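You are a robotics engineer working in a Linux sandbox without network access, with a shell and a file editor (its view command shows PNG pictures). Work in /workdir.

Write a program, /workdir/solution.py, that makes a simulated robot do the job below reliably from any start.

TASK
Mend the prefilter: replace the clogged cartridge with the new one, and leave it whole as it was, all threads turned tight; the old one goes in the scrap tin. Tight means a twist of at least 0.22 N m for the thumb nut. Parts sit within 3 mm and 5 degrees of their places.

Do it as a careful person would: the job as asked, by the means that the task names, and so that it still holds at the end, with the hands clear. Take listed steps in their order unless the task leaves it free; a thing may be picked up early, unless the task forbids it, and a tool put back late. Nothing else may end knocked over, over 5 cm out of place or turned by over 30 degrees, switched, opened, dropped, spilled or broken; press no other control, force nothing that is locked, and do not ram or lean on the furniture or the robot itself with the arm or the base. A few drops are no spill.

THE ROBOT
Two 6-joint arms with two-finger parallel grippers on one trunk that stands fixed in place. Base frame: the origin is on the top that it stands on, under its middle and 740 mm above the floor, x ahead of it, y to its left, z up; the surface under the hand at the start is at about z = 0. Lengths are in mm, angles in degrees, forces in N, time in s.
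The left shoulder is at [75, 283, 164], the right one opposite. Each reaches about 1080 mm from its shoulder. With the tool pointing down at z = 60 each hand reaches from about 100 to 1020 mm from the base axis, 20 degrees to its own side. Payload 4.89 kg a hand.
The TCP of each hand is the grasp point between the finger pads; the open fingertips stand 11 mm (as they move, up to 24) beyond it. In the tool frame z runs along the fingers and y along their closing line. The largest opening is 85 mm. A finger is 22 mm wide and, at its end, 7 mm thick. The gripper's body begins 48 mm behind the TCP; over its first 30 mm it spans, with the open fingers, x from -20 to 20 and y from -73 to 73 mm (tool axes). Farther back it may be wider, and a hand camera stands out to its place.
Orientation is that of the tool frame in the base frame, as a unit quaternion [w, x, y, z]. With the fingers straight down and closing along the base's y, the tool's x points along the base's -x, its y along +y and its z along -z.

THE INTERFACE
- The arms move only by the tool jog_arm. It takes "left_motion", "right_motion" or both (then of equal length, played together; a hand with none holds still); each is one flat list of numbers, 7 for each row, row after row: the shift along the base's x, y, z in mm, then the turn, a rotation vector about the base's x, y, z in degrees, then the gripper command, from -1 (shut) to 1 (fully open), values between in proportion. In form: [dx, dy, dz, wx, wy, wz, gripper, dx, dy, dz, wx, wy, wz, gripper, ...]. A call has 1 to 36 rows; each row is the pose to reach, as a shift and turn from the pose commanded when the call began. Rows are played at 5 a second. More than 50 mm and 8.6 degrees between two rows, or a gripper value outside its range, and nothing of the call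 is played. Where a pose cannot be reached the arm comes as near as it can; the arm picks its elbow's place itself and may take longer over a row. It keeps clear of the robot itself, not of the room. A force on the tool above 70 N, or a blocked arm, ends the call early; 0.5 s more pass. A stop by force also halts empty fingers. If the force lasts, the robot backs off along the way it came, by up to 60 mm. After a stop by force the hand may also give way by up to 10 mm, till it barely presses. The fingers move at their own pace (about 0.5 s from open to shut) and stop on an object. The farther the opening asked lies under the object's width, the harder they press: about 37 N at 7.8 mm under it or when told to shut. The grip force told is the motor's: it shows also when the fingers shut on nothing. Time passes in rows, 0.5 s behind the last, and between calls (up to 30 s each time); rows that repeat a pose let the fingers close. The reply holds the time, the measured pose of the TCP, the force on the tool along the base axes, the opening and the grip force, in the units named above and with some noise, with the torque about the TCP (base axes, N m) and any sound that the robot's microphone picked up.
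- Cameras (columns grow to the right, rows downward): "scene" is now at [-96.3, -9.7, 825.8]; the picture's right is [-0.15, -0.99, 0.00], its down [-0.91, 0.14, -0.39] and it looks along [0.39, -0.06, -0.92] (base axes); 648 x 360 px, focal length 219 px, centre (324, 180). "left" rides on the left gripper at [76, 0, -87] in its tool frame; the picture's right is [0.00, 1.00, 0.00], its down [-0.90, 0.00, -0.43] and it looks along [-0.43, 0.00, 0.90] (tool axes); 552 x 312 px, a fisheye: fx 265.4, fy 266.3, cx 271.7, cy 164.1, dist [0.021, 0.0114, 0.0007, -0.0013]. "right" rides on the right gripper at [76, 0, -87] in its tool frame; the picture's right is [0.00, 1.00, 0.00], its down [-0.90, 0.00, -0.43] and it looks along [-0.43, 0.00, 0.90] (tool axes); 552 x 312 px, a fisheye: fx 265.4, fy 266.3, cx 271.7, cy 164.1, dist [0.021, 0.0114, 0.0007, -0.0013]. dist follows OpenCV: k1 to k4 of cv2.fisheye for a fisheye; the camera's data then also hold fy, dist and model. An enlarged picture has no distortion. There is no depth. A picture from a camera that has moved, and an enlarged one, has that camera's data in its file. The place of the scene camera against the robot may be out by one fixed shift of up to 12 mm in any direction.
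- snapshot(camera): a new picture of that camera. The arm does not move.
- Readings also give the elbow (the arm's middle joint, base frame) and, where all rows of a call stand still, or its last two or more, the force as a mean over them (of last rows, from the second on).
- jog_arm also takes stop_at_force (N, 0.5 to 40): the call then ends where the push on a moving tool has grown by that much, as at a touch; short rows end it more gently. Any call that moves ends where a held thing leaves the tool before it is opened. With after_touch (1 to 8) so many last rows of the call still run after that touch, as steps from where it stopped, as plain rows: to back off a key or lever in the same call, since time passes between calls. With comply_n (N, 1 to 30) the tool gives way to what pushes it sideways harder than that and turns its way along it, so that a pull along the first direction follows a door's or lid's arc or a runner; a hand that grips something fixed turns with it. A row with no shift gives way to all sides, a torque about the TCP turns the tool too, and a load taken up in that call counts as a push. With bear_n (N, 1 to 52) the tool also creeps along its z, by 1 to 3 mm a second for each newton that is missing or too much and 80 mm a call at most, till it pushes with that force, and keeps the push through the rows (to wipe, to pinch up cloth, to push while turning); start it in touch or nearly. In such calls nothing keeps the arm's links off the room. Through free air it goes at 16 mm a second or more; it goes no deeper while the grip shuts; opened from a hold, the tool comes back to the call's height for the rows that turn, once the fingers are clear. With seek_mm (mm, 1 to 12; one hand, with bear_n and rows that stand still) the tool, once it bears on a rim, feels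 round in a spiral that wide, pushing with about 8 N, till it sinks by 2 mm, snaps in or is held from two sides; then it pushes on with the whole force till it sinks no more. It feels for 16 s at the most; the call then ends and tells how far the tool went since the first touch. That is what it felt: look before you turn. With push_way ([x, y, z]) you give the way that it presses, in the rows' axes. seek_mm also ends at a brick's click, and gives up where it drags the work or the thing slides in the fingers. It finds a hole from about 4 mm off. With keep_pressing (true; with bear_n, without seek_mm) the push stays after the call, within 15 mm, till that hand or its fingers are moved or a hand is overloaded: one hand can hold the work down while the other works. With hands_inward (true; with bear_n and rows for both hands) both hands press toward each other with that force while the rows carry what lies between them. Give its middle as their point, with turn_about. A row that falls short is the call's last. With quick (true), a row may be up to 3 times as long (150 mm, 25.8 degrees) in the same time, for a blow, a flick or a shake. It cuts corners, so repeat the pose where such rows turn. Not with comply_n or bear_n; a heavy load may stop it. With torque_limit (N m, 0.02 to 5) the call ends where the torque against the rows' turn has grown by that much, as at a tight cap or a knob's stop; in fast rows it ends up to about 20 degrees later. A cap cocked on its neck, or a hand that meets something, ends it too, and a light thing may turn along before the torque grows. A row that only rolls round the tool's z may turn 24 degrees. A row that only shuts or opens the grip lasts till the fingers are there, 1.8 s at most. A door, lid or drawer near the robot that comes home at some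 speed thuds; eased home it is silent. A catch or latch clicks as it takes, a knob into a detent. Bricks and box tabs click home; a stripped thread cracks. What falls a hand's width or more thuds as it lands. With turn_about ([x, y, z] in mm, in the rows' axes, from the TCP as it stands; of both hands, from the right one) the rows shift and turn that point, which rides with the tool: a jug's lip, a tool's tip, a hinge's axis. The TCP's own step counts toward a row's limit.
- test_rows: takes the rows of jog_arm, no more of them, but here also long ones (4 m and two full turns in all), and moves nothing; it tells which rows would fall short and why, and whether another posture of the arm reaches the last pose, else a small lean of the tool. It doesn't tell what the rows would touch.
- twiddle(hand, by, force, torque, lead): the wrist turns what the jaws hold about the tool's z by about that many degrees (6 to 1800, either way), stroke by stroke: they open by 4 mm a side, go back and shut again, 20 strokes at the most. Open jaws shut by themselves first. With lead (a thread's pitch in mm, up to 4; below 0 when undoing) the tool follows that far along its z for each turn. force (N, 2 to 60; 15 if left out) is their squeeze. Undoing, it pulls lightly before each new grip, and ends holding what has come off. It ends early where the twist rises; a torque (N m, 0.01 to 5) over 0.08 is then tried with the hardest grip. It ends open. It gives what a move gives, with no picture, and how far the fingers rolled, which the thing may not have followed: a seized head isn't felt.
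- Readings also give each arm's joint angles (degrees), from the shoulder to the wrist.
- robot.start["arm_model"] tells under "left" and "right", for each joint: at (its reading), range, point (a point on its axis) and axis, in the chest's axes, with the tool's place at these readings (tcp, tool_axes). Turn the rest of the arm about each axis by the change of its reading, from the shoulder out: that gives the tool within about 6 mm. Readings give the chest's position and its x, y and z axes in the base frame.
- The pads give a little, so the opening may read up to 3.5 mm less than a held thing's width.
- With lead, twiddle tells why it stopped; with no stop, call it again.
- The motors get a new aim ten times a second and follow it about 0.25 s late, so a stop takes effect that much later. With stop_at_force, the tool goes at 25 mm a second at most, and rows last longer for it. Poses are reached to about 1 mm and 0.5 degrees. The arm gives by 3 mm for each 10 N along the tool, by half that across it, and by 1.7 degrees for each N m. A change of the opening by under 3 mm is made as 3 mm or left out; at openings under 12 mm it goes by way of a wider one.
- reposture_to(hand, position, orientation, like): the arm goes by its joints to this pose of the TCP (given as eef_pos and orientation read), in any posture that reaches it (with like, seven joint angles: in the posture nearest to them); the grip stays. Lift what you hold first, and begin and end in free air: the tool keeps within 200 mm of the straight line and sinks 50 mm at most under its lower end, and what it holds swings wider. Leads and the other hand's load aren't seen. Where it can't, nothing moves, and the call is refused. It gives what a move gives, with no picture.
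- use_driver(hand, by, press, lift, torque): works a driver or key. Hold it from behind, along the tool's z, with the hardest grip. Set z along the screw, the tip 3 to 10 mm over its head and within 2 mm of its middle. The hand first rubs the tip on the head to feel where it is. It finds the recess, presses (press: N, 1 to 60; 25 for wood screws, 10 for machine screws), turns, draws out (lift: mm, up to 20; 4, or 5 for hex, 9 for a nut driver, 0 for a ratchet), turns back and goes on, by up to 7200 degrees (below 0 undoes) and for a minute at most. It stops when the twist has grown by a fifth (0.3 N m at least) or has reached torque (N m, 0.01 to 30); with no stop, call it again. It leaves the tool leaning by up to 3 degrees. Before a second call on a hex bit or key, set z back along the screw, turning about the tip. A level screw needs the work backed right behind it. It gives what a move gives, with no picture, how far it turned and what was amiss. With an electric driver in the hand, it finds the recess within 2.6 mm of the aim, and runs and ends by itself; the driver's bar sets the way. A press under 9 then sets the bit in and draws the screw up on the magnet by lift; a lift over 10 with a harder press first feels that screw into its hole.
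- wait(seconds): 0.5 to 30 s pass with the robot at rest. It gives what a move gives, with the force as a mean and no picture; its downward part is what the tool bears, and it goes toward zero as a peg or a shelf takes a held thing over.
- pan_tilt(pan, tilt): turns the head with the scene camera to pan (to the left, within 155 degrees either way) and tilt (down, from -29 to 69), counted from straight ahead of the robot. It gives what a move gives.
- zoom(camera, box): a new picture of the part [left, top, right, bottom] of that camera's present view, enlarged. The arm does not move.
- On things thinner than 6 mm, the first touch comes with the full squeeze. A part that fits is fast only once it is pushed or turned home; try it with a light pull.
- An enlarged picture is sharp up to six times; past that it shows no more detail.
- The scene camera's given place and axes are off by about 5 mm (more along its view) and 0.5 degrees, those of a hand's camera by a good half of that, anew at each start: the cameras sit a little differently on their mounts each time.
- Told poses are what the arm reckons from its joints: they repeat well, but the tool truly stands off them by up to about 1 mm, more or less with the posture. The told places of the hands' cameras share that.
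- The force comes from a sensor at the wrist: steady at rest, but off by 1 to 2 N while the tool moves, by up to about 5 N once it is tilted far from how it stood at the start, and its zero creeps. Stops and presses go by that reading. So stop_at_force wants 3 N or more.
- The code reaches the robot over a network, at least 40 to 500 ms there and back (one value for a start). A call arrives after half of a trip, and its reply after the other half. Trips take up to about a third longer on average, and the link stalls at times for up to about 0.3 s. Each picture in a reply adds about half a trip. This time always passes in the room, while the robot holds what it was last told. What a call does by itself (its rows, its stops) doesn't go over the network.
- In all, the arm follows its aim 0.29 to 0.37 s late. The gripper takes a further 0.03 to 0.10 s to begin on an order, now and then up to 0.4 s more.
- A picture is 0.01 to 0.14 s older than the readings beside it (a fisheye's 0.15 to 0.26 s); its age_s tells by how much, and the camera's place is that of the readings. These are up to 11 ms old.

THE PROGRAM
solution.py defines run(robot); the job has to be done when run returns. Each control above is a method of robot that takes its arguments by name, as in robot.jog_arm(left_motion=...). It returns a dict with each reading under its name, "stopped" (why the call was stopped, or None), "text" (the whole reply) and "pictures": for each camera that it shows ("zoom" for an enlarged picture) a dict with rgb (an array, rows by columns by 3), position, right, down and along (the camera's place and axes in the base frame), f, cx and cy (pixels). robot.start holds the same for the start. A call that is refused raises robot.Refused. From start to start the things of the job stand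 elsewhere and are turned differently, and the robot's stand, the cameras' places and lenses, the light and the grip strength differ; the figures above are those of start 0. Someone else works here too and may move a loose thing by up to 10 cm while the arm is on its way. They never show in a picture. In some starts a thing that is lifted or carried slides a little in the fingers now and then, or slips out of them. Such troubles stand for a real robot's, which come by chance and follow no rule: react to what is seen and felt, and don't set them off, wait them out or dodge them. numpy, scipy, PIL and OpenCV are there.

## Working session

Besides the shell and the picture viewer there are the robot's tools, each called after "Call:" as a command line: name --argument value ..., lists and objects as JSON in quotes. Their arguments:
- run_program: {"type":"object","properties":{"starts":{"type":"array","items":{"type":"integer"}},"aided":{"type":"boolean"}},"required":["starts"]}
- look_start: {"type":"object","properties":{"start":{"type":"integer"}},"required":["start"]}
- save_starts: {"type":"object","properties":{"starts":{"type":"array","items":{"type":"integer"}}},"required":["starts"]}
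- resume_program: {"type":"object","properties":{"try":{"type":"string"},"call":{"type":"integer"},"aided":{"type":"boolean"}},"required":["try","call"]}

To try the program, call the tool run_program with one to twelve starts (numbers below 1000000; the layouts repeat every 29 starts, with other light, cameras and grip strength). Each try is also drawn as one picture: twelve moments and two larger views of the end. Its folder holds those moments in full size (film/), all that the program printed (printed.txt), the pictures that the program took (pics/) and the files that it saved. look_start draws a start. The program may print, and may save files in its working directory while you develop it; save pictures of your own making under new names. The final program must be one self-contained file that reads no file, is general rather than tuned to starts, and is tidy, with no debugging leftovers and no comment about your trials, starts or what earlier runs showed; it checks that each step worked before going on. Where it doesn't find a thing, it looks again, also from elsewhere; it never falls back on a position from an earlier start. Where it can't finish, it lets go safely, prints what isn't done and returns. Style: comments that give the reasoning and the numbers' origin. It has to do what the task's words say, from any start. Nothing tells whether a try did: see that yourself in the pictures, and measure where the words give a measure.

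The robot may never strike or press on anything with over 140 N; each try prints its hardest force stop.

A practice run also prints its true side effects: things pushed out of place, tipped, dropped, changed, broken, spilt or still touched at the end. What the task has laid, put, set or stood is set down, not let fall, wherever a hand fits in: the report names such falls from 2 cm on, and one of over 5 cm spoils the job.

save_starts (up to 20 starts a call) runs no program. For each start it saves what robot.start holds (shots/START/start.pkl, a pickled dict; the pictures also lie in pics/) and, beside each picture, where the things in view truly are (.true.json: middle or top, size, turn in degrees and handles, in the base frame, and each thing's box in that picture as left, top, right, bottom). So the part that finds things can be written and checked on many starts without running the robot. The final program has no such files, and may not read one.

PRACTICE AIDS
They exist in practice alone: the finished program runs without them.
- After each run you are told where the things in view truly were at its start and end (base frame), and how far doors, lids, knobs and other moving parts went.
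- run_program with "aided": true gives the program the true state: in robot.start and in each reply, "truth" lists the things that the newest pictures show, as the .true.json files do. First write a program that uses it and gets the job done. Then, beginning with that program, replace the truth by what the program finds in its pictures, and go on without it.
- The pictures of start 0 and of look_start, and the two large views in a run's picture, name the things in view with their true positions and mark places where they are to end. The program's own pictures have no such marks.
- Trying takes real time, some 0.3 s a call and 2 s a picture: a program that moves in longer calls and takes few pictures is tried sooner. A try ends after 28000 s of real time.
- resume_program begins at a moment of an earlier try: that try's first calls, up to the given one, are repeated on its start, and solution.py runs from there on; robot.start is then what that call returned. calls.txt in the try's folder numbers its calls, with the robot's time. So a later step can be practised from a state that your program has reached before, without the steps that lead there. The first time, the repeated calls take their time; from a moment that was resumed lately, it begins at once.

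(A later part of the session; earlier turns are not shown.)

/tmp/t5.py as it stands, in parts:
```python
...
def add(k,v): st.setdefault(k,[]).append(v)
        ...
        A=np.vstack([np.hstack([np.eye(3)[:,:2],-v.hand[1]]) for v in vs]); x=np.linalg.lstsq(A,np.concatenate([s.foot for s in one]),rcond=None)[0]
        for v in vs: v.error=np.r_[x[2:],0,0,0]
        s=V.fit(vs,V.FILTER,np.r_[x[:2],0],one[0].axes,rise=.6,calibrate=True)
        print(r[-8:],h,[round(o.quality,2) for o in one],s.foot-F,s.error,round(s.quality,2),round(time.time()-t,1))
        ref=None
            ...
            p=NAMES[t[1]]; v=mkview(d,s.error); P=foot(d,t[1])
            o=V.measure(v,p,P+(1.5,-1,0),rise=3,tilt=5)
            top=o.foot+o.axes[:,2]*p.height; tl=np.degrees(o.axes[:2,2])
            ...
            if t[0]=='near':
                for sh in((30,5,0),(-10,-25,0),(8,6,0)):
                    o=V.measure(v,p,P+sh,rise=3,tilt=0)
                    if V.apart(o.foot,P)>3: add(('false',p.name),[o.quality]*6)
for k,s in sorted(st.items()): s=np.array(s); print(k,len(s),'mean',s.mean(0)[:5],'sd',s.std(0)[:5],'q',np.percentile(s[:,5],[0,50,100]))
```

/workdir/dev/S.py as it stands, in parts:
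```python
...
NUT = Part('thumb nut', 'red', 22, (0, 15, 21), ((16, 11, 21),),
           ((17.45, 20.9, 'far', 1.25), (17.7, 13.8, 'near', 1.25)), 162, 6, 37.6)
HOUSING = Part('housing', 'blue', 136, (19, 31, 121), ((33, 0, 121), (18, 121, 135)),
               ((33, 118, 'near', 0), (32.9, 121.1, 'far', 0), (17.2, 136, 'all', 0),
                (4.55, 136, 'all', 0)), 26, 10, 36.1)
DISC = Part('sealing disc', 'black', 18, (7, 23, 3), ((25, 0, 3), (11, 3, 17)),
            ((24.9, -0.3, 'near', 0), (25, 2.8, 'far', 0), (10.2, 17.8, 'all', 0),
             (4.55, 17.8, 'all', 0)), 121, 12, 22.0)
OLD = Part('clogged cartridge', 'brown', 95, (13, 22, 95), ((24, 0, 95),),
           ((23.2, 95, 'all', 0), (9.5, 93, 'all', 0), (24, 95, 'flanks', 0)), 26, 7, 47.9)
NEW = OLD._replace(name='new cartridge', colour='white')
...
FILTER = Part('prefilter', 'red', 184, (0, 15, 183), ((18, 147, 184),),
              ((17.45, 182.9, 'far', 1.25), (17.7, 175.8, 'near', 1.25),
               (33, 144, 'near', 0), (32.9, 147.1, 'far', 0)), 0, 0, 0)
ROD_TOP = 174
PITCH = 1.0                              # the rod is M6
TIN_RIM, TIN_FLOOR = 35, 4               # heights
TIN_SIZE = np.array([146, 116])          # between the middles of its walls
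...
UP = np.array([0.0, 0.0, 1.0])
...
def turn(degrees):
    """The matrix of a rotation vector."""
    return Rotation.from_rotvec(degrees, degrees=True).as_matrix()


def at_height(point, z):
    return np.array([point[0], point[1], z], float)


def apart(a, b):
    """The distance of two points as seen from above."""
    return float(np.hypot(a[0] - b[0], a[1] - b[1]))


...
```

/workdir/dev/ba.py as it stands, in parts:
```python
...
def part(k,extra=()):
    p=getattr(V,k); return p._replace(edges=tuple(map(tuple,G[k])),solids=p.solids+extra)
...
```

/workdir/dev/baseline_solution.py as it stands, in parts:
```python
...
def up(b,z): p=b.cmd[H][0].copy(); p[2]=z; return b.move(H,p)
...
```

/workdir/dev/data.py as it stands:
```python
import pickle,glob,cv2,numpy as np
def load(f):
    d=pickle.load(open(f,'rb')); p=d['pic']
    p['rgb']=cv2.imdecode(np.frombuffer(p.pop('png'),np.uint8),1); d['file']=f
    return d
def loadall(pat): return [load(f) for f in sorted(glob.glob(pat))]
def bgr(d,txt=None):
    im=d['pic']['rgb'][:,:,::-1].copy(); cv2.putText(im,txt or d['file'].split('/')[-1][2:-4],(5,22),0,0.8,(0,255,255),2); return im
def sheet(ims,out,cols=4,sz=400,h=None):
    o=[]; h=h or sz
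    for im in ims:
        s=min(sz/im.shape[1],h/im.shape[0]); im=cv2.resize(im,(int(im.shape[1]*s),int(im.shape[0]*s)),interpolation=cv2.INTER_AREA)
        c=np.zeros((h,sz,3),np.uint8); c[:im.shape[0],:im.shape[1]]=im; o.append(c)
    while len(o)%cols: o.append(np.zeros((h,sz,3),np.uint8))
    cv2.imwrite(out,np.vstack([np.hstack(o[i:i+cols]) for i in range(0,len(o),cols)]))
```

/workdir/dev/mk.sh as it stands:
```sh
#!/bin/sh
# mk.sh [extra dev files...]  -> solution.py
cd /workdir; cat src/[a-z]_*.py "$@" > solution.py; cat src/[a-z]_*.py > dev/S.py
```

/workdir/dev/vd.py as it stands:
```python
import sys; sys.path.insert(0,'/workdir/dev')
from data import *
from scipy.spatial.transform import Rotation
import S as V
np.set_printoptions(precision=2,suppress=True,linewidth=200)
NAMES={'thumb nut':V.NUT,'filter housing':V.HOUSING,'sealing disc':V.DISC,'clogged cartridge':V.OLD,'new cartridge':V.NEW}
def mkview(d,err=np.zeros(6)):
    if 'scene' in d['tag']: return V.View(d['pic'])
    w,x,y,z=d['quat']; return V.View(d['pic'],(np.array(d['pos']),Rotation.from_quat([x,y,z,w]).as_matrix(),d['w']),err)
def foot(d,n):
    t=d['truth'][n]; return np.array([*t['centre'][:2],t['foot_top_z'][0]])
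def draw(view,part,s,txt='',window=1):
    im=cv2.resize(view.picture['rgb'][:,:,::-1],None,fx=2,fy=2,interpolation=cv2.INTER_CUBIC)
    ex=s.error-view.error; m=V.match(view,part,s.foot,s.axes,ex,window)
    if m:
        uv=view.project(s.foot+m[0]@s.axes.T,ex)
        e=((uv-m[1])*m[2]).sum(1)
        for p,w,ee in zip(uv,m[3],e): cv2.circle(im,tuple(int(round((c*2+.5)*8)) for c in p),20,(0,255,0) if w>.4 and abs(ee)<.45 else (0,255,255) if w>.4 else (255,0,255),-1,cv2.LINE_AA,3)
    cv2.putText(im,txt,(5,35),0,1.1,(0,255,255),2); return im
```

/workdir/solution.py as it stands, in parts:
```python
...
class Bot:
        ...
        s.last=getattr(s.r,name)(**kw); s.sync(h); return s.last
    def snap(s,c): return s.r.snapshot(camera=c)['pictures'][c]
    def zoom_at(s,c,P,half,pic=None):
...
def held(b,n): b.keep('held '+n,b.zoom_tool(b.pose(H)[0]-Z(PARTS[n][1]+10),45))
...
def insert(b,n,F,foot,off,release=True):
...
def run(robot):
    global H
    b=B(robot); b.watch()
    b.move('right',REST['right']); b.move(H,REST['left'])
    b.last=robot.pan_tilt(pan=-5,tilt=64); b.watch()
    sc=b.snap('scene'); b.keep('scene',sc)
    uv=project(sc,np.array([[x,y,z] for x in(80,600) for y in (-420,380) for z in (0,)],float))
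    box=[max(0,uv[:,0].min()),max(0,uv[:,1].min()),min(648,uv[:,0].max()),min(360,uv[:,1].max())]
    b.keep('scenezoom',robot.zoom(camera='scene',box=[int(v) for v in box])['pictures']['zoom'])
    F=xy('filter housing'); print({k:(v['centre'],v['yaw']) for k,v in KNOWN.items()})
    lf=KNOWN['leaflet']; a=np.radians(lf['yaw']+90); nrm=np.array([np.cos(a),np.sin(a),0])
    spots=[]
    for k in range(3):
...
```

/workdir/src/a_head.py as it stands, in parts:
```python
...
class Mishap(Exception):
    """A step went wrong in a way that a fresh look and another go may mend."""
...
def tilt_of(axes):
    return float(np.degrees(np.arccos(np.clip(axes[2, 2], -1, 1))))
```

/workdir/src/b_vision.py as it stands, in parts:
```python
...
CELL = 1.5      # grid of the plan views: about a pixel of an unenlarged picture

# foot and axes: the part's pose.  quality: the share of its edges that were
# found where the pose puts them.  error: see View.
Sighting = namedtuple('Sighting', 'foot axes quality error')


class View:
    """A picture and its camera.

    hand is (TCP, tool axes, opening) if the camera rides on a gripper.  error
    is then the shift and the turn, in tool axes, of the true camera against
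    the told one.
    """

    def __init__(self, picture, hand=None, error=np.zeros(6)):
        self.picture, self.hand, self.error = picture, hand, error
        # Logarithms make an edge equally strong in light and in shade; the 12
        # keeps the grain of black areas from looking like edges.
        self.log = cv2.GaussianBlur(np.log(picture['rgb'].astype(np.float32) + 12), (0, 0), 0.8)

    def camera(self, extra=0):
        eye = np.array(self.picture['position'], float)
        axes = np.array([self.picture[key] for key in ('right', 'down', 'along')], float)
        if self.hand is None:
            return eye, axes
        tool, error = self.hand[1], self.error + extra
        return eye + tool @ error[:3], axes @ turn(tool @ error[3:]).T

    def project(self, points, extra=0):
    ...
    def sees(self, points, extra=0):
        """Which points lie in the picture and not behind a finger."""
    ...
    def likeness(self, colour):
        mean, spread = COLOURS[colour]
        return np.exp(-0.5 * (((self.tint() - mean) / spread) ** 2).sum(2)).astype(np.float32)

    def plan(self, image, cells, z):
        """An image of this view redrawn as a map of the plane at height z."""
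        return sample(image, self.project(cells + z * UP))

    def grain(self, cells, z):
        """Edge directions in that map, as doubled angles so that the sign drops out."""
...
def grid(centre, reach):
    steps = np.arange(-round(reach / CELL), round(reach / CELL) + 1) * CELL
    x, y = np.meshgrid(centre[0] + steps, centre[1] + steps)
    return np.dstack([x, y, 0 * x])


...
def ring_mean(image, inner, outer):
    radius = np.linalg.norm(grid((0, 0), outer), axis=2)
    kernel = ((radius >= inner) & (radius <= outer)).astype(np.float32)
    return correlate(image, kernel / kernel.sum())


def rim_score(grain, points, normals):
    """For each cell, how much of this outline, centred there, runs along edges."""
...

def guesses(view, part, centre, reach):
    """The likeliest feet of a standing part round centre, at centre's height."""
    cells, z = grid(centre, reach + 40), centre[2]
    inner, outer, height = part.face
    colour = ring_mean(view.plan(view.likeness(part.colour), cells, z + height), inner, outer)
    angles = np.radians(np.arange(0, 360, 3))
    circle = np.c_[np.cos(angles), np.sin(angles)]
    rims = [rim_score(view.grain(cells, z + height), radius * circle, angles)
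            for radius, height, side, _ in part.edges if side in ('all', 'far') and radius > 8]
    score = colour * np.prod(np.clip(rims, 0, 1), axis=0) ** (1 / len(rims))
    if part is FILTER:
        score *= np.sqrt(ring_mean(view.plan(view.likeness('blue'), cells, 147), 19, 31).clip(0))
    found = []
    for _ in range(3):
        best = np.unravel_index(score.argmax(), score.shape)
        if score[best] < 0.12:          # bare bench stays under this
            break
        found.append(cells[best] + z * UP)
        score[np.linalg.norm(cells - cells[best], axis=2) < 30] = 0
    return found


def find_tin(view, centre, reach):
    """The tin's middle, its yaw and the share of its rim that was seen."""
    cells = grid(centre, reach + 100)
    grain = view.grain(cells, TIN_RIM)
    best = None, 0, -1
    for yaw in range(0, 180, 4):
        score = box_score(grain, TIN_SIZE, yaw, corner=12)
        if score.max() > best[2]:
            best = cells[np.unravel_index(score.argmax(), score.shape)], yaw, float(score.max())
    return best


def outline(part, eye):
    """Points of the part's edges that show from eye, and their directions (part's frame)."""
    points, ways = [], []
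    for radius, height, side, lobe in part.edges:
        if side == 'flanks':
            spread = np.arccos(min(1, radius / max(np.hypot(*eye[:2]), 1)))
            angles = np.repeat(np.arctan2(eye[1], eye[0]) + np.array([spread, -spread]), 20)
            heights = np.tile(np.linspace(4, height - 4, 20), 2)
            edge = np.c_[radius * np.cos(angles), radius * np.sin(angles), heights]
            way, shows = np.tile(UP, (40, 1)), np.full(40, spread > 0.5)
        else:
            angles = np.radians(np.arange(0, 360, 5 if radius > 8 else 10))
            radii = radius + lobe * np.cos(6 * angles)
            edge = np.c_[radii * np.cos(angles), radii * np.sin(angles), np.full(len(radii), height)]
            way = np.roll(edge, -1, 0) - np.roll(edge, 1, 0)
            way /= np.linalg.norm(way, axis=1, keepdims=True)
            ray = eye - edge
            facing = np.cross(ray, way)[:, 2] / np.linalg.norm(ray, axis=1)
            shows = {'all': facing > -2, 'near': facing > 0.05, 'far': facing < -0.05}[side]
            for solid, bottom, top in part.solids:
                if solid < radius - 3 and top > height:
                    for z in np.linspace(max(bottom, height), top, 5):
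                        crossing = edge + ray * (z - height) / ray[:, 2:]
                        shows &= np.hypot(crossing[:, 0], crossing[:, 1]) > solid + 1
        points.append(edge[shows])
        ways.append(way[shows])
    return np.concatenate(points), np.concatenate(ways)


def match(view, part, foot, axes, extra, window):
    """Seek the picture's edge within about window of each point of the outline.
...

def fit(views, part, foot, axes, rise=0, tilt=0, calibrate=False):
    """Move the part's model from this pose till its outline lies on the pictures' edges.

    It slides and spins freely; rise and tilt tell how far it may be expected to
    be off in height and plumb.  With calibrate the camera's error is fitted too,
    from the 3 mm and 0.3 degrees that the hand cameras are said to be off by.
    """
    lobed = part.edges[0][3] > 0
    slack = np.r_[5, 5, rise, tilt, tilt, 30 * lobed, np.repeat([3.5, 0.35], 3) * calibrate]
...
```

```bash
cd /workdir
python3 - <<'E'
s=open('src/b_vision.py').read()
s=s.replace('''# foot and axes: the part's pose.  quality: the share of its edges that were
# found where the pose puts them.  error: see View.
Sighting = namedtuple('Sighting', 'foot axes quality error')
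''','''# foot and axes: the part's pose.  quality: the share of its edges that were
# found where the pose puts them.  mount: see View.
Sighting = namedtuple('Sighting', 'foot axes quality mount')
''')
s=s.replace('''    hand is (TCP, tool axes, opening) if the camera rides on a gripper.  error
    is then the shift and the turn, in tool axes, of the true camera against
    the told one.
    """

    def __init__(self, picture, hand=None, error=np.zeros(6)):
        self.picture, self.hand, self.error = picture, hand, error
''','''    hand is (TCP, tool axes, opening) if the camera rides on a gripper.  mount
    is then the camera's place in the tool frame and its turn against the told
    axes.  Reckoning its place from the TCP, not from the picture's own data,
    puts what it sees in the very frame in which the hand is steered.
    """

    def __init__(self, picture, hand=None, mount=None):
        self.picture, self.hand, self.mount = picture, hand, mount
''')
s=s.replace('''        eye = np.array(self.picture['position'], float)
        axes = np.array([self.picture[key] for key in ('right', 'down', 'along')], float)
        if self.hand is None:
            return eye, axes
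        tool, error = self.hand[1], self.error + extra
        return eye + tool @ error[:3], axes @ turn(tool @ error[3:]).T
''','''        """The camera's place and axes, with extra added to the mount."""
        axes = np.array([self.picture[key] for key in ('right', 'down', 'along')], float)
        if self.hand is None:
            return np.array(self.picture['position'], float), axes
        (tcp, tool, _), mount = self.hand, self.mount + extra
        return tcp + tool @ mount[:3], axes @ turn(tool @ mount[3:]).T
''')
a=s.index('def guesses'); b=s.index('def find_tin')
s=s[:a]+'''def ring_score(view, part, cells, z):
    """For each cell, how well the part's larger rims show if its foot is there."""
    angles = np.radians(np.arange(0, 360, 3))
    circle = np.c_[np.cos(angles), np.sin(angles)]
    rims = [rim_score(view.grain(cells, z + height), radius * circle, angles)
            for radius, height, side, _ in part.edges if side in ('all', 'far') and radius > 8]
    return np.prod(np.clip(rims, 0, 1), axis=0) ** (1 / len(rims))


def peak(score, cells):
    return cells[np.unravel_index(score.argmax(), score.shape)]


def guesses(view, part, centre, reach):
    """The likeliest feet of a standing part round centre, at centre's height."""
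    cells, z = grid(centre, reach + 40), centre[2]
    inner, outer, height = part.face
    score = ring_mean(view.plan(view.likeness(part.colour), cells, z + height), inner, outer)
    score *= ring_score(view, part, cells, z)
    if part is FILTER:
        score *= np.sqrt(ring_mean(view.plan(view.likeness('blue'), cells, 147), 19, 31).clip(0))
    found = []
    while len(found) < 3 and score.max() > 0.12:        # bare bench stays under this
        found.append(at_height(peak(score, cells), z))
        score[np.linalg.norm(cells - peak(score, cells), axis=2) < 30] = 0
    return found


'''+s[b:]
s=s.replace("best = cells[np.unravel_index(score.argmax(), score.shape)], yaw, float(score.max())","best = peak(score, cells), yaw, float(score.max())")
a=s.index('def fit(')
s=s[:a]+'''def fit(views, part, foot, axes, rise, tilt=0, calibrate=False, windows=(3, 2, 1.5, 1, 0.7)):
    """Move the part's model from this pose till its outline lies on the pictures' edges.

    It slides and spins freely; rise and tilt tell how far it may be expected to
    be off in height and plumb.  With calibrate the camera's mount is fitted too,
    from the 3 mm and 0.3 degrees that the hand cameras are said to be off by.
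    """
    lobed = part.edges[0][3] > 0
    slack = np.r_[5, 5, rise, tilt, tilt, 30 * lobed, np.repeat([3.5, 0.35], 3) * calibrate]
    free, state = slack > 0, np.zeros(12)

    def pose():
        # It tilts about its top, where most of the edges are.
        now = axes @ turn(state[3:6])
        return foot + state[:3] + part.height * (axes[:, 2] - now[:, 2]), now

    def misses():
        origin, now = pose()
        return np.concatenate([
            ((view.project(origin + local @ now.T, state[6:]) - pixels) * normals).sum(1)
            for view, (local, pixels, normals, _) in matched])

    def cost(values):
        state[free] = values
        miss = misses() / (window / 4)
        # Cauchy's loss: stray edges, of shadows or print, count for little.
        return np.r_[np.sign(miss) * np.sqrt(weights * np.log1p(miss ** 2)), values / slack[free]]

    for window in windows:
        matched = [(view, match(view, part, *pose(), state[6:], window)) for view in views]
        if any(found is None for _, found in matched):
            return Sighting(foot, axes, 0.0, views[0].mount)
        weights = np.concatenate([found[3] for _, found in matched])
        state[free] = least_squares(cost, state[free], x_scale=slack[free], max_nfev=12).x
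    # An edge counts if it is within about a pixel, and under a chamfer's width, of its place.
    tolerance = max(0.3, np.linalg.norm(matched[0][1][2][0]))
    quality = np.mean((weights > 0.4) * np.exp(-(misses() / tolerance) ** 2))
    return Sighting(*pose(), float(quality), views[0].mount + state[6:])


def measure(view, part, foot, axes=np.eye(3), rise=2, tilt=0):
    """The pose of a part that is within some 15 mm of this one, from a close-up."""
    cells = grid(foot + part.height * axes[:, 2], 55)
    score = ring_score(view, part, cells, foot[2] + part.height * (axes[2, 2] - 1))
    middle = cells[len(cells) // 2, len(cells) // 2]
    shift = peak(score * (np.linalg.norm(cells - middle, axis=2) < 18), cells) - middle
    spins = (0, 20, 40) if part.edges[0][3] else (0,)
    best = max((fit([view], part, start, axes @ turn(spin * UP), rise, tilt)
                for start in (foot, foot + shift) for spin in spins), key=lambda s: s.quality)
    # Chamfers double the edges a millimetre apart, so the fit may have caught on
    # the wrong ones: shake it along and across the line of sight.
    sight = view.camera()[1]
    for nudge in (sight[0], -sight[0], sight[1], -sight[1], 3 * sight[2], -3 * sight[2]):
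        start = best.foot + nudge + part.height * (best.axes[:, 2] - axes[:, 2])
        spin = Rotation.from_matrix(axes.T @ best.axes).as_rotvec(degrees=True)[2]
        other = fit([view], part, start, axes @ turn(spin * UP), rise, tilt, windows=(1, 1, 0.7))
        best = max(best, other, key=lambda s: s.quality)
    return best
'''
open('src/b_vision.py','w').write(s)
s=open('dev/vd.py').read()
s=s.replace("def mkview(d,err=np.zeros(6)):","def mkview(d,err=np.array([76.,0,-87,0,0,0])):").replace("ex=s.error-view.error","ex=s.mount-view.mount")
open('dev/vd.py','w').write(s)
s=open('/tmp/t5.py').read()
s=s.replace("v.error=np.r_[x[2:],0,0,0]","v.mount=v.mount+np.r_[x[2:],0,0,0]").replace("s.error","s.mount")
s=s.replace("for sh in((30,5,0),(-10,-25,0),(8,6,0)):","for sh in((40,5,0),(8,9,0)):")
s=s.replace("if V.apart(o.foot,P)>3: add(('false',p.name),[o.quality]*6)","add(('false' if V.apart(o.foot,P)>3 else 'recov',p.name),[o.quality]*6)")
s=s.replace("[round(o.quality,2) for o in one]","round(min(o.quality for o in one),2)").replace("o=V.measure(v,p,P+(1.5,-1,0),rise=3,tilt=5)","o=V.measure(v,p,P+(2.5,-1,2),rise=3,tilt=5)")
open('/tmp/t5.py','w').write(s)
E
cat src/[ab]_*.py > dev/S.py; time python3 /tmp/t5.py
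```

```text
_start14 right 0.93 [ 0.27  0.21 -0.07] [ 75.21   1.06 -84.53   0.19   0.13  -0.09] 0.93 1.8
_start14 left 0.82 [ 1.39 -0.05  0.09] [ 70.26   0.32 -81.48   0.4    0.09  -0.06] 0.86 1.8
_start19 right 0.91 [ 0.95 -0.07 -0.16] [ 74.64   1.56 -90.3    0.03  -0.2    0.19] 0.83 2.0
_start19 left 0.82 [ 0.18 -0.03 -0.05] [ 78.07   0.87 -88.03  -0.35   0.29   0.  ] 0.92 1.8
9_start2 right 0.93 [-0.19 -0.57 -0.08] [ 77.04   0.98 -86.6    0.     0.19   0.02] 0.8 1.6
9_start2 left 0.92 [-0.56 -0.16 -0.03] [ 77.04   0.28 -94.74   0.01  -0.25   0.02] 0.93 1.4
_start28 right 0.94 [-0.43  0.07  0.03] [ 76.9   -0.57 -90.11   0.03  -0.13  -0.05] 0.93 1.9
_start28 left 0.93 [-0.23 -0.09 -0.07] [ 74.14  -1.5  -81.25   0.05  -0.11  -0.23] 0.86 1.7
_start40 right 0.95 [-0.4  -0.    0.17] [ 77.66  -0.15 -90.25  -0.     0.16   0.23] 0.91 1.8
_start40 left 0.88 [-0.32  0.   -0.06] [ 78.35   4.27 -89.6   -0.21  -0.15   0.14] 0.91 1.7
_start41 right 0.91 [-0.23  0.13 -0.09] [ 73.68  -0.65 -81.81  -0.11  -0.28   0.05] 0.89 1.7
_start41 left 0.91 [-0.61  0.6   0.06] [ 76.17   5.44 -87.2    0.08  -0.16   0.32] 0.85 1.5
_start44 right 0.92 [ 0.66  0.04 -0.1 ] [ 77.89   3.68 -81.87  -0.14  -0.25   0.1 ] 0.9 2.0
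_start44 left 0.94 [-0.01 -0.28 -0.15] [ 73.86  -0.04 -86.34  -0.2    0.05  -0.11] 0.92 1.4
_start50 right 0.94 [-0.13 -0.21 -0.19] [ 77.43   1.31 -85.16   0.07   0.08   0.19] 0.83 1.9
_start50 left 0.92 [-0.02 -0.06 -0.06] [ 79.27  -1.22 -86.46  -0.22  -0.02  -0.04] 0.76 1.7
9_start6 right 0.91 [ 0.34  0.16 -0.05] [ 74.11  -1.53 -91.     0.24   0.04   0.05] 0.93 2.1
9_start6 left 0.94 [ 0.45  0.11 -0.  ] [ 77.04  -3.12 -86.37  -0.06   0.25   0.07] 0.91 1.5
_start61 right 0.92 [-0.09  0.06 -0.15] [ 75.88   0.29 -84.35   0.03   0.13   0.11] 0.88 1.9
_start61 left 0.87 [-0.89  0.57 -0.01] [ 80.1    2.55 -87.43  -0.15  -0.02  -0.02] 0.83 1.8
_start75 right 0.89 [ 0.07 -0.26 -0.16] [ 77.99  -0.   -84.54   0.27  -0.19  -0.15] 0.89 1.7
_start75 left 0.84 [ 0.14 -0.27 -0.09] [ 73.65   1.63 -83.27  -0.43  -0.08   0.34] 0.87 1.9
('false', 'clogged cartridge') 11 mean [0.19 0.19 0.19 0.19 0.19] sd [0.05 0.05 0.05 0.05 0.05] q [0.13 0.18 0.29]
('false', 'housing') 22 mean [0.13 0.13 0.13 0.13 0.13] sd [0.05 0.05 0.05 0.05 0.05] q [0.04 0.14 0.22]
('false', 'new cartridge') 11 mean [0.15 0.15 0.15 0.15 0.15] sd [0.07 0.07 0.07 0.07 0.07] q [0.06 0.13 0.32]
('false', 'sealing disc') 22 mean [0.13 0.13 0.13 0.13 0.13] sd [0.08 0.08 0.08 0.08 0.08] q [0.03 0.12 0.38]
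('false', 'thumb nut') 11 mean [0.2 0.2 0.2 0.2 0.2] sd [0.05 0.05 0.05 0.05 0.05] q [0.11 0.2  0.27]
('gripped', 'clogged cartridge') 11 mean [ 0.21 -0.   -0.27  0.07  0.04] sd [0.26 0.4  0.12 0.09 0.1 ] q [0.83 0.88 0.91]
('gripped', 'housing') 22 mean [ 0.11 -0.01  0.19  0.11 -0.09] sd [0.54 0.38 0.53 0.24 0.13] q [0.72 0.78 0.87]
('gripped', 'new cartridge') 11 mean [ 0.28  0.17 -0.14  0.03 -0.07] sd [0.49 0.36 0.25 0.14 0.11] q [0.75 0.88 0.95]
('gripped', 'sealing disc') 22 mean [ 0.6  -0.11 -0.4  -0.27 -0.05] sd [0.41 0.32 0.21 0.12 0.12] q [0.75 0.81 0.92]
('gripped', 'thumb nut') 11 mean [ 0.35 -0.15 -0.46 -1.63 -0.35] sd [0.69 0.43 0.42 0.46 0.3 ] q [0.91 0.93 0.95]
('held', 'clogged cartridge') 11 mean [-0.09  0.01  0.02  0.05 -0.01] sd [0.13 0.05 0.11 0.1  0.04] q [0.89 0.95 0.97]
('held', 'housing') 22 mean [-0.41  0.04  0.58  0.25 -0.04] sd [0.43 0.11 0.64 0.26 0.13] q [0.66 0.76 0.82]
('held', 'new cartridge') 11 mean [-0.    0.   -0.03  0.02  0.02] sd [0.09 0.09 0.09 0.07 0.08] q [0.76 0.86 0.92]
('held', 'sealing disc') 22 mean [-0.1   0.01  0.11  0.06 -0.03] sd [0.09 0.08 0.11 0.09 0.18] q [0.8  0.9  0.96]
('held', 'thumb nut') 11 mean [-0.12  0.06  0.03 -0.64  0.11] sd [0.14 0.16 0.22 0.22 0.18] q [0.9  0.94 0.97]
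('near', 'clogged cartridge') 11 mean [ 0.24 -0.   -0.44  0.04 -0.03] sd [0.19 0.16 0.16 0.09 0.07] q [0.84 0.9  0.91]
('near', 'housing') 22 mean [ 0.04  0.05  0.08  0.01 -0.05] sd [0.27 0.21 0.25 0.1  0.07] q [0.83 0.88 0.91]
('near', 'new cartridge') 11 mean [ 0.18 -0.1  -0.29 -0.   -0.04] sd [0.41 0.43 0.18 0.1  0.08] q [0.85 0.91 0.94]
('near', 'sealing disc') 22 mean [ 0.43 -0.02 -0.39 -0.34 -0.05] sd [0.39 0.27 0.17 0.12 0.07] q [0.82 0.87 0.96]
('near', 'thumb nut') 11 mean [ 0.35  0.1  -0.75 -0.87 -0.18] sd [0.45 0.34 0.43 0.52 1.14] q [0.86 0.9  0.92]
('recov', 'clogged cartridge') 11 mean [0.88 0.88 0.88 0.88 0.88] sd [0.02 0.02 0.02 0.02 0.02] q [0.83 0.88 0.9 ]
('recov', 'housing') 22 mean [0.87 0.87 0.87 0.87 0.87] sd [0.02 0.02 0.02 0.02 0.02] q [0.83 0.88 0.91]
('recov', 'new cartridge') 11 mean [0.89 0.89 0.89 0.89 0.89] sd [0.03 0.03 0.03 0.03 0.03] q [0.84 0.9  0.94]
('recov', 'sealing disc') 22 mean [0.86 0.86 0.86 0.86 0.86] sd [0.04 0.04 0.04 0.04 0.04] q [0.79 0.86 0.94]
('recov', 'thumb nut') 11 mean [0.89 0.89 0.89 0.89 0.89] sd [0.03 0.03 0.03 0.03 0.03] q [0.83 0.9  0.92]
('seated', 'housing') 11 mean [ 0.16  0.01 -0.11 -0.08 -0.06] sd [0.47 0.33 0.21 0.09 0.08] q [0.88 0.9  0.91]
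('seated', 'new cartridge') 11 mean [ 0.14  0.04 -0.27  0.12 -0.05] sd [0.34 0.32 0.2  0.08 0.07] q [0.87 0.91 0.93]
('seated', 'sealing disc') 11 mean [ 0.13 -0.12 -0.46 -0.28 -0.06] sd [0.29 0.3  0.2  0.1  0.07] q [0.88 0.89 0.91]
real	2m17.956s
user	2m16.133s
sys	0m0.152s
```

```bash
cd /workdir && python3 - <<'E'
s=open('src/b_vision.py').read()
s=s.replace('''def outline(part, eye):''','''def bare_bench(view, cells):
    """For each cell, how far it is to anything that doesn't look like bare bench."""
    # The median rubs out the joints of the planks.
    tint = cv2.medianBlur(view.plan(view.tint(), cells, 0), 5)
    contrast = np.abs(tint - cv2.GaussianBlur(tint, (0, 0), 10 / CELL))
    bare = (contrast < (0.05, 0.05, 0.07)).all(2) & view.sees(cells)
    return CELL * cv2.distanceTransform(bare.astype(np.uint8), cv2.DIST_L2, 5)


def outline(part, eye):''')
s=s.replace('''    """The pose of a part that is within some 15 mm of this one, from a close-up."""''','''    """The pose of a part that is within some 15 mm of this one, or None if it isn't."""''')
s=s.replace('''        best = max(best, other, key=lambda s: s.quality)
    return best
''','''        best = max(best, other, key=lambda s: s.quality)
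    # Chance edges meet up to a third of an outline, the part itself two thirds or more.
    return best if best.quality > 0.5 else None
''')
open('src/b_vision.py','w').write(s)
E
cat > src/c_arm.py <<'E'

# -------------------------------------------------------------------- an arm

DOWN = np.diag([-1.0, 1.0, -1.0])       # tool axes at yaw 0: the camera is on the robot's side
PLUMB = np.eye(3)
TRAVEL = 310        # TCP height at which the fingertips clear the 265 mm leaflet
CARRY = 195         # height of a carried part's foot: clear of the whole filter
HOVER = 45          # TCP over a part's top for a close-up, with the fingertips still clear
PLAY = 18           # how much wider than a part the jaws open round it
# Out of the head camera's view and of the other arm's way.
REST = {'left': np.array([480.0, 400, 430]), 'right': np.array([480.0, -260, 430])}

# A wall runs close along the right arm's base, and test_rows knows nothing of
# the room.  So the right elbow and wrist, some 65 mm thick about their middles,
# stay within 45 mm of the base's axis on that side; where a straight way would
# fold the elbow out farther, the hand goes round by DETOUR.
WALL_LIMIT = -465
DETOUR = np.array([400.0, -250, 0])

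# The TCP's position, the tool's turn about the vertical (counted on past 180, as
# the wrist has to turn) and its lean in its own axes.
Pose = namedtuple('Pose', 'position yaw lean', defaults=[PLUMB])


def axes_of(pose):
    return turn(pose.yaw * UP) @ DOWN @ pose.lean


def line(start, goal, step, swing):
    """Poses from start to goal, at most step mm and swing degrees apart."""
    lean = Rotation.from_matrix(start.lean.T @ goal.lean).as_rotvec(degrees=True)
    shift, yaw = goal.position - start.position, goal.yaw - start.yaw
    count = int(max(np.linalg.norm(shift) / step, (abs(yaw) + np.linalg.norm(lean)) / swing)) + 1
    return [Pose(start.position + k * shift, start.yaw + k * yaw, start.lean @ turn(k * lean))
            for k in np.arange(1, count + 1) / count]


def rightmost_joint(pose):
    """The least y of the right arm's elbow and wrist at this pose.

    The lengths are those of robot.start['arm_model']: the arm turns about
    (60, -420) with its shoulder 164 high; upper arm 425, forearm 392; the wrist
    then steps 133 to the left, 100 ahead and 242 along the tool to the TCP.
    """
    tool = axes_of(pose)[:, 2]
    wrist = pose.position - 242 * tool - (60, -420, 164)
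    bearing = np.arctan2(wrist[1], wrist[0]) - np.arcsin(min(1, 133 / np.hypot(*wrist[:2])))
    ahead = np.array([np.cos(bearing), np.sin(bearing), 0])
    step = np.cross(tool, np.cross(UP, ahead))
    wrist -= 100 * step / np.linalg.norm(step)
    out, span = wrist @ ahead, np.hypot(wrist @ ahead, wrist[2])
    bend = np.arccos(np.clip((425 ** 2 + span ** 2 - 392 ** 2) / (2 * 425 * span), -1, 1))
    elbow = 425 * np.cos(np.arctan2(wrist[2], out) + bend)
    return -420 + min(elbow * ahead[1], out * ahead[1])


class Arm:
    """One arm with its gripper and camera.  readings is shared by both arms."""

    def __init__(self, robot, readings, side):
        self.robot, self.readings, self.side = robot, readings, side
        self.grip = self.opening / 42.5 - 1     # the gripper's standing order
        self.held = None                        # the part in the fingers
        self.grasp = None                       # its foot and its axis, in the tool frame
        self.rod = None                         # the rod's foot as this arm measures it
        picture = robot.start['pictures'][side]
        self.mount = np.r_[(picture['position'] - self.tcp) @ self.tool, 0, 0, 0]
        self.first_view = self.view(picture)

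    # What the arm tells.

    @property
    def tcp(self):
        return np.array(self.readings[self.side + '_eef_pos'], float)

    @property
    def tool(self):
        w, x, y, z = self.readings[self.side + '_orientation']
        return Rotation.from_quat([x, y, z, w]).as_matrix()

    @property
    def opening(self):
        return self.readings[self.side + '_grip_width']

    def joint(self, index):
        """The first or last joint's angle; the two arms count them opposite ways round."""
        return self.readings[self.side + '_joint angles'][index] * (1 if self.side == 'left' else -1)

    @property
    def pose(self):
        tool = self.tool
        yaw = np.degrees(np.arctan2(-tool[0, 1], tool[1, 1]))
        yaw += 360 * round((self.joint(-1) - self.joint(0) - yaw) / 360)
        return Pose(self.tcp, yaw, DOWN @ turn(-yaw * UP) @ tool)

    @property
    def foot(self):
        """Where the held part's foot is."""
        return self.tcp + self.tool @ self.grasp[0]

    def call(self, control, **arguments):
        try:
            reply = getattr(self.robot, control)(**arguments)
        except self.robot.Refused as refusal:
            raise Mishap(f'{control} was refused: {refusal}') from refusal
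        self.readings.update(reply)
        return reply

    # Looking.

    def view(self, picture):
        return View(picture, (self.tcp, self.tool, self.opening), self.mount)

    def snapshot(self):
        return self.view(self.call('snapshot', camera=self.side)['pictures'][self.side])

    def close_up(self, point, radius):
        # The camera rides on the tool, so the first picture tells where a point shows.
        first = self.first_view
        point = first.hand[0] + first.hand[1] @ ((point - self.tcp) @ self.tool)
        half = radius * first.picture['f'] / np.linalg.norm(point - first.camera()[0])
        pixel, size = first.project(point), first.log.shape[1::-1]
        box = np.r_[np.maximum(pixel - half, 0), np.minimum(pixel + half, size)]
        reply = self.call('zoom', camera=self.side, box=[int(edge) for edge in box])
        return self.view(reply['pictures']['zoom'])

    def inspect(self, part, foot, axes=PLUMB, rise=2, tilt=0):
        """Measure a part that should be about there; None if it isn't."""
        view = self.close_up(foot + (part.height - 10) * axes[:, 2], part.face[1] + 28)
        return measure(view, part, foot, axes, rise, tilt)

    # Moving.

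    def rows(self, poses):
        numbers, last = [], np.zeros(3)
        for pose in poses:
            vector = Rotation.from_matrix(axes_of(pose) @ self.tool.T).as_rotvec(degrees=True)
            if vector @ last < -90 ** 2:        # past half a turn: keep counting on
                vector *= 1 - 360 / np.linalg.norm(vector)
            numbers += [*(pose.position - self.tcp), *vector, self.grip]
            last = vector
        return [float(number) for number in numbers]

    def play(self, numbers, **options):
        """Run rows.  Tells whether one of the options' limits ended them."""
        stopped = self.call('jog_arm', **{self.side + '_motion': numbers}, **options)['stopped']
        if self.held and self.opening < self.held.width - 5:
            part, self.held = self.held, None
            raise Mishap(f'the {part.name} slipped out of the fingers')
        if stopped and not options:
            raise Mishap(f'the {self.side} arm was stopped: {stopped}')
        return bool(stopped)

    def go(self, goal, speed=150, **options):
        """Move straight to a pose, and tell whether a limit ended the move first."""
        # Five rows a second; the last pose is repeated while the arm catches up.
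        poses = line(self.pose, goal, speed / 5, 8) + [goal]
        for first in range(0, len(poses), 36):
            if self.play(self.rows(poses[first:first + 36]), **options):
                return True
        if np.linalg.norm(self.tcp - goal.position) > 6:
            raise Mishap(f'the {self.side} arm fell short of {goal.position.round()}')
        return False

    def settle(self, goal, speed=60):
        """Go to a pose in free air and trim away what the arm is off by."""
        for _ in range(3):
            self.go(goal, speed)
            off = Rotation.from_matrix(axes_of(goal) @ self.tool.T).magnitude()
            if np.linalg.norm(self.tcp - goal.position) < 0.35 and np.degrees(off) < 0.3:
                return

    def feel(self, goal, force, speed=25):
        """Move slowly toward a pose.  Tells whether something was met with this force."""
        return self.go(goal, speed, stop_at_force=force)

    def shifted(self, shift):
        return self.pose._replace(position=self.tcp + shift)

    def lower(self, goal):
        """Come down through what should be free air, feeling for what may have been put there."""
        reach = self.tcp[2] - self.foot[2] if self.held else 24
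        if self.tcp[2] > CARRY + reach > goal.position[2]:
            self.go(goal._replace(position=at_height(goal.position, CARRY + reach)))
        if self.feel(goal, 10):
            raise Mishap(f'something is in the way at {self.tcp.round()}')

    def travel_height(self):
        return max(TRAVEL, CARRY + self.held.height + self.held.lift if self.held else 0)

    def rise(self):
        if self.tcp[2] < self.travel_height() - 2:
            self.go(self.shifted((self.travel_height() - self.tcp[2]) * UP), 80 if self.held else 150)

    def route(self, goal):
        """Corners of a way to a pose, up and over everything, or None if there is none."""
        here = self.pose
        height = max(self.travel_height(), goal.position[2])
        up = here._replace(position=at_height(here.position, max(height, here.position[2])))
        over = goal._replace(position=at_height(goal.position, height))
        ways = [[up, over, goal]]
        if self.side == 'right':
            ways.append([up, Pose(at_height(DETOUR, height), 0), over, goal])
        for way in ways:
            poses = [pose for start, end in zip([here] + way, way) for pose in line(start, end, 70, 30)]
            if self.side == 'right':
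                # An arm that stands past the limit already may come back from it.
                limit = min(WALL_LIMIT, rightmost_joint(here) - 5, rightmost_joint(up) - 5)
                if min(map(rightmost_joint, poses)) < limit:
                    continue
            rows = self.rows(poses[::-1][::len(poses) // 37 + 1][::-1])
            if 'every row is in reach' in self.robot.test_rows(**{self.side + '_motion': rows}):
                return way
        return None

    def travel(self, way):
        """Follow a route as far as its last corner, over the goal."""
        self.rise()
        for corner in way[1:-1]:
            self.go(corner, 120 if self.held else 200)

    def travel_to(self, goal):
        way = self.route(goal)
        if way is None:
            raise Mishap(f'the {self.side} arm has no way to {goal.position.round()}')
        self.travel(way)

    def rest(self):
        if np.linalg.norm(self.tcp - REST[self.side]) > 10:
            self.travel_to(Pose(REST[self.side], 0))

    # The wrist, for the nut.  Angles count anticlockwise as seen from above.

    def spin(self, angle, step=24, lead=0, **options):
        """Roll the tool, following a thread of this lead.  Tells whether a limit ended it."""
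        count = int(abs(angle) / (step - 0.1)) + 1
        axis, numbers = -self.tool[:, 2], []
        for k in np.arange(1, count + 1) / count:
            numbers += [*(k * angle / 360 * lead * axis), *(k * angle * axis), self.grip]
        return self.play([float(number) for number in numbers], **options)

    def wind_to(self, wrist):
        self.spin(wrist - self.joint(-1))

    # The fingers.

    def set_jaws(self, grip):
        self.grip = float(np.clip(grip, -1, 1))
        self.play([0, 0, 0, 0, 0, 0, self.grip] * 3)

    def open_for(self, part):
        self.held = None
        for _ in range(2):
            self.set_jaws((part.width + PLAY) / 42.5 - 1)
            if abs(self.opening - part.width - PLAY) < 6:
                return
        raise Mishap('the jaws do not open')

    def clamp(self, part):
        for _ in range(2):
            self.set_jaws(-1)
            if abs(self.opening - part.width) < 2.5:
                self.held = part
                self.grasp = (part.height + part.lift) * UP, -UP
                return
        raise Mishap(f'the jaws shut to {self.opening} mm, which is not the {part.name}')

    def check_grasp(self):
        """See how the part sits in the fingers now, for it may have slid."""
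        foot, axis = self.grasp
        axes = self.tool @ Rotation.align_vectors([axis], [-UP])[0].as_matrix() @ DOWN
        seen = self.inspect(self.held, self.foot, axes, rise=4, tilt=6)
        if seen is None:
            raise Mishap(f'the {self.held.name} does not sit in the fingers as it should')
        self.grasp = (seen.foot - self.tcp) @ self.tool, seen.axes[:, 2] @ self.tool

    def holding_at(self, foot, yaw):
        """The pose in which the held part stands upright with its foot there."""
        own_foot, axis = self.grasp
        pose = Pose(foot, yaw, Rotation.align_vectors([-UP], [axis])[0].as_matrix())
        return pose._replace(position=foot - axes_of(pose) @ own_foot)

E
cat > src/d_job.py <<'E'

# ------------------------------------------------------------------- the job

BENCH, BENCH_REACH = np.array([330.0, -20, 0]), 360     # the part of the bench that is searched
STROKE = 280        # of the wrist's 350 degrees
TRIES = 8           # goes at one step before giving up

# The hand as boxes in the tool frame: least and greatest x, half width in y
# (None: just outside the opening) and how far it reaches below the TCP.
HAND = ((-12, 12, None, 24),        # fingers
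        (-20, 20, 73, -20),         # their links
        (-45, 45, 45, -78),         # body
        (45, 110, 32, -55))         # camera


class Job:
    def __init__(self, robot):
        self.robot = robot
        readings = dict(robot.start)
        self.left, self.right = (Arm(robot, readings, side) for side in ('left', 'right'))
        self.arm = self.left        # the one at work; the other one rests
        self.places = {}            # each part's foot, as last seen
        self.rod = None
        self.tin = None             # middle, yaw
        self.head_shift = np.zeros(3)       # what the head camera is off by
        self.cells = grid(BENCH, BENCH_REACH)
        self.bare = None            # for each cell, how far the bench is bare round it
        self.tight = False

    # Where things are.

    def on_rod(self, part):
        return apart(self.places[part], self.rod) < 12

    def fitted(self, part):
        foot = self.places[part]
        return apart(foot, self.rod) < 2.5 and abs(foot[2] - part.seat) < 1.8

    def in_tin(self, part):
        middle, yaw = self.tin
        return (np.abs((self.places[part] - middle) @ turn(yaw * UP))[:2] < TIN_SIZE / 2 - 15).all()

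    def obstacles(self, but):
        """Everything but one part, as upright cylinders: middle, radius, height."""
        things = [(self.rod, 80, 36), (self.rod, 33, FILTER.height), (self.tin[0], 95, TIN_RIM)]
        return things + [(foot, part.face[1] + 3, foot[2] + part.height)
                         for part, foot in self.places.items() if part is not but]

    def yaws(self, part, foot):
        """Yaws for gripping the part there, those first that keep the hand clear."""
        tcp = foot + (part.height + part.lift) * UP
        others = [thing for thing in self.obstacles(part) if apart(thing[0], foot) > 12]

        def cost(yaw):
            gap = 25        # more than this is as good as any
            for middle, radius, height in others:
                x, y, _ = (middle - tcp) @ axes_of(Pose(tcp, yaw))
                for least, greatest, half, below in HAND:
                    if tcp[2] - below < height + 8:
                        half = half or (part.width + PLAY) / 2 + 10
                        away = np.hypot(max(least - x, x - greatest, 0), max(abs(y) - half, 0))
                        gap = min(gap, away - radius)
            # Near yaw 0 the camera and the links keep away from the leaflet at the back.
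            return abs(yaw) / 12 - gap

        return sorted(range(-135, 136, 15), key=cost)

    def survey(self):
        """The bench through the head camera, with both arms out of its way."""
        self.arm.rest()
        view = View(self.arm.call('snapshot', camera='scene')['pictures']['scene'])
        corners = view.project(BENCH + np.array([[x, y, 0] for x in (-260, 290) for y in (-400, 400)]))
        box = np.r_[np.maximum(corners.min(0), 0), np.minimum(corners.max(0), view.log.shape[1::-1])]
        picture = self.arm.call('zoom', camera='scene', box=[int(edge) for edge in box])['pictures']['zoom']
        return View({**picture, 'position': picture['position'] + self.head_shift})

    def lookouts(self):
        """Views of the bench from the hands, for what the head camera misses."""
        for arm, x, y in ((self.left, 330, 60), (self.left, 330, 300), (self.left, 220, 100),
                          (self.right, 380, -230), (self.right, 330, -60)):
            self.use(arm)
            way = arm.route(Pose(np.array([x, y, 380.0]), 0))
            if way:
                arm.travel(way)
                yield arm.snapshot()

    def views(self):
        yield self.survey()
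        yield from self.lookouts()

    def confirm(self, part, feet):
        """Enlarge each guess; note and return the first at which the part really stands."""
        for foot in feet:
            if any(apart(foot, place) < 20 for other, place in self.places.items()
                   if other is not part and place[2] < 20 and other.edges is part.edges):
                continue            # that is the other cartridge
            seen = self.arm.inspect(part, foot, rise=4)
            # The height tells a part from its picture in the leaflet.
            if seen and abs(seen.foot[2] - foot[2]) < 8:
                self.places[part] = seen.foot
                return seen
        return None

    def glance(self):
        """Look round from where the hand is, and note what has been moved."""
        view = self.arm.snapshot()
        middle, yaw, score = find_tin(view, self.tin[0], 110)
        if score > 0.72:            # the leaflet's panels and the planks make up to 0.6
            self.tin = middle, yaw
        for part, foot in self.places.items():
            if part is not self.arm.held and not self.on_rod(part):
                feet = guesses(view, part, foot, 110)
                if all(apart(guess, foot) > 10 for guess in feet):
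                    self.confirm(part, feet[:1])
        return view

    def search(self, part):
        """Find a part that isn't where it was last seen."""
        if self.on_rod(part) or apart(self.places[part], self.rod) < 60:
            self.arm.travel_to(Pose(at_height(self.rod, TRAVEL), 0))
            if self.confirm(part, [at_height(self.rod, part.seat + 4 * (part is NUT))]):
                return
        for view in self.views():
            for guess in guesses(view, part, BENCH, BENCH_REACH):
                if self.reach([Pose(at_height(guess, TRAVEL), yaw) for yaw in (0, -90, 90, -135, 135)]):
                    if self.confirm(part, guesses(self.arm.snapshot(), part, guess, 10)[:1]):
                        return
        raise Mishap(f'the {part.name} is nowhere to be seen')

    # Choosing an arm.

    def use(self, arm):
        if arm is not self.arm:
            self.arm.rest()
            self.arm = arm

    def reach(self, poses, either_arm=True):
        """Bring a hand over the first of these poses that it can get to, and return that."""
        other = self.right if self.arm is self.left else self.left
        for arm in (self.arm, other) if either_arm else (self.arm,):
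            self.use(arm)
            for pose in poses:
                way = arm.route(pose)
                if way:
                    arm.travel(way)
                    return pose
        return None

    # Getting ready.

    def get_ready(self):
        self.right.rest()
        self.left.rest()
        self.arm.call('pan_tilt', pan=-5, tilt=64)      # the bench between the two shoulders
        rough = next((guess for view in self.views()
                      for guess in guesses(view, FILTER, BENCH, BENCH_REACH)[:1]), None)
        if rough is None:
            raise Mishap('the prefilter is nowhere to be seen')
        for arm in (self.right, self.left):
            self.use(arm)
            self.calibrate(rough)
        self.rod = self.left.rod
        self.places = {part: at_height(self.rod, part.seat) for part in (NUT, HOUSING, DISC, OLD)}
        view = self.survey()
        for guess in guesses(view, FILTER, self.rod, 0)[:1]:
            self.head_shift += self.rod - guess
        view = self.survey()
        self.bare = bare_bench(view, self.cells)
        self.seek_tin()
        new = next((guess for view in self.views()
                    for guess in guesses(view, NEW, BENCH, BENCH_REACH)[:1]), None)
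        if new is None:
            raise Mishap('the new cartridge is nowhere to be seen')
        self.places[NEW] = new

    def seek_tin(self):
        for view in self.views():
            middle, yaw, score = find_tin(view, BENCH, BENCH_REACH - 60)
            if score > 0.72:
                self.tin = middle, yaw
                return
        raise Mishap('the scrap tin is nowhere to be seen')

    def calibrate(self, rough):
        """Find the rod's axis and the camera's mount together.

        The filter stands still while the wrist turns over it, so whatever of it
        seems to turn along is the camera's error; two heights part the camera's
        shift from its turn.
        """
        arm = self.arm
        arm.travel_to(Pose(at_height(rough, TRAVEL), 0))
        found = guesses(arm.snapshot(), FILTER, rough, 20)
        if not found:
            raise Mishap('the hand camera does not see the prefilter')
        rod, views, sightings = found[0], [], []
        low = FILTER.height + HOVER
        for z, yaw in ((TRAVEL, 0), (TRAVEL, -100), (low, -100), (low, 0), (low, 100)):
            arm.settle(Pose(at_height(rod, z), yaw), 100)
            views.append(arm.close_up(rod + 165 * UP, 58))
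            sightings.append(measure(views[-1], FILTER, rod, rise=4))
            if sightings[-1] is None:
                raise Mishap('the hand camera cannot make out the prefilter')
        # First without the turn: each view shows the rod off by the camera's shift.
        matrix = np.vstack([np.c_[np.eye(3)[:, :2], -view.hand[1]] for view in views])
        x, y, *shift = np.linalg.lstsq(matrix, np.concatenate([s.foot for s in sightings]), rcond=None)[0]
        for view in views:
            view.mount = arm.mount + np.r_[shift, 0, 0, 0]
        best = fit(views, FILTER, np.array([x, y, 0]), sightings[-1].axes, rise=0.6, calibrate=True)
        if best.quality < 0.6:
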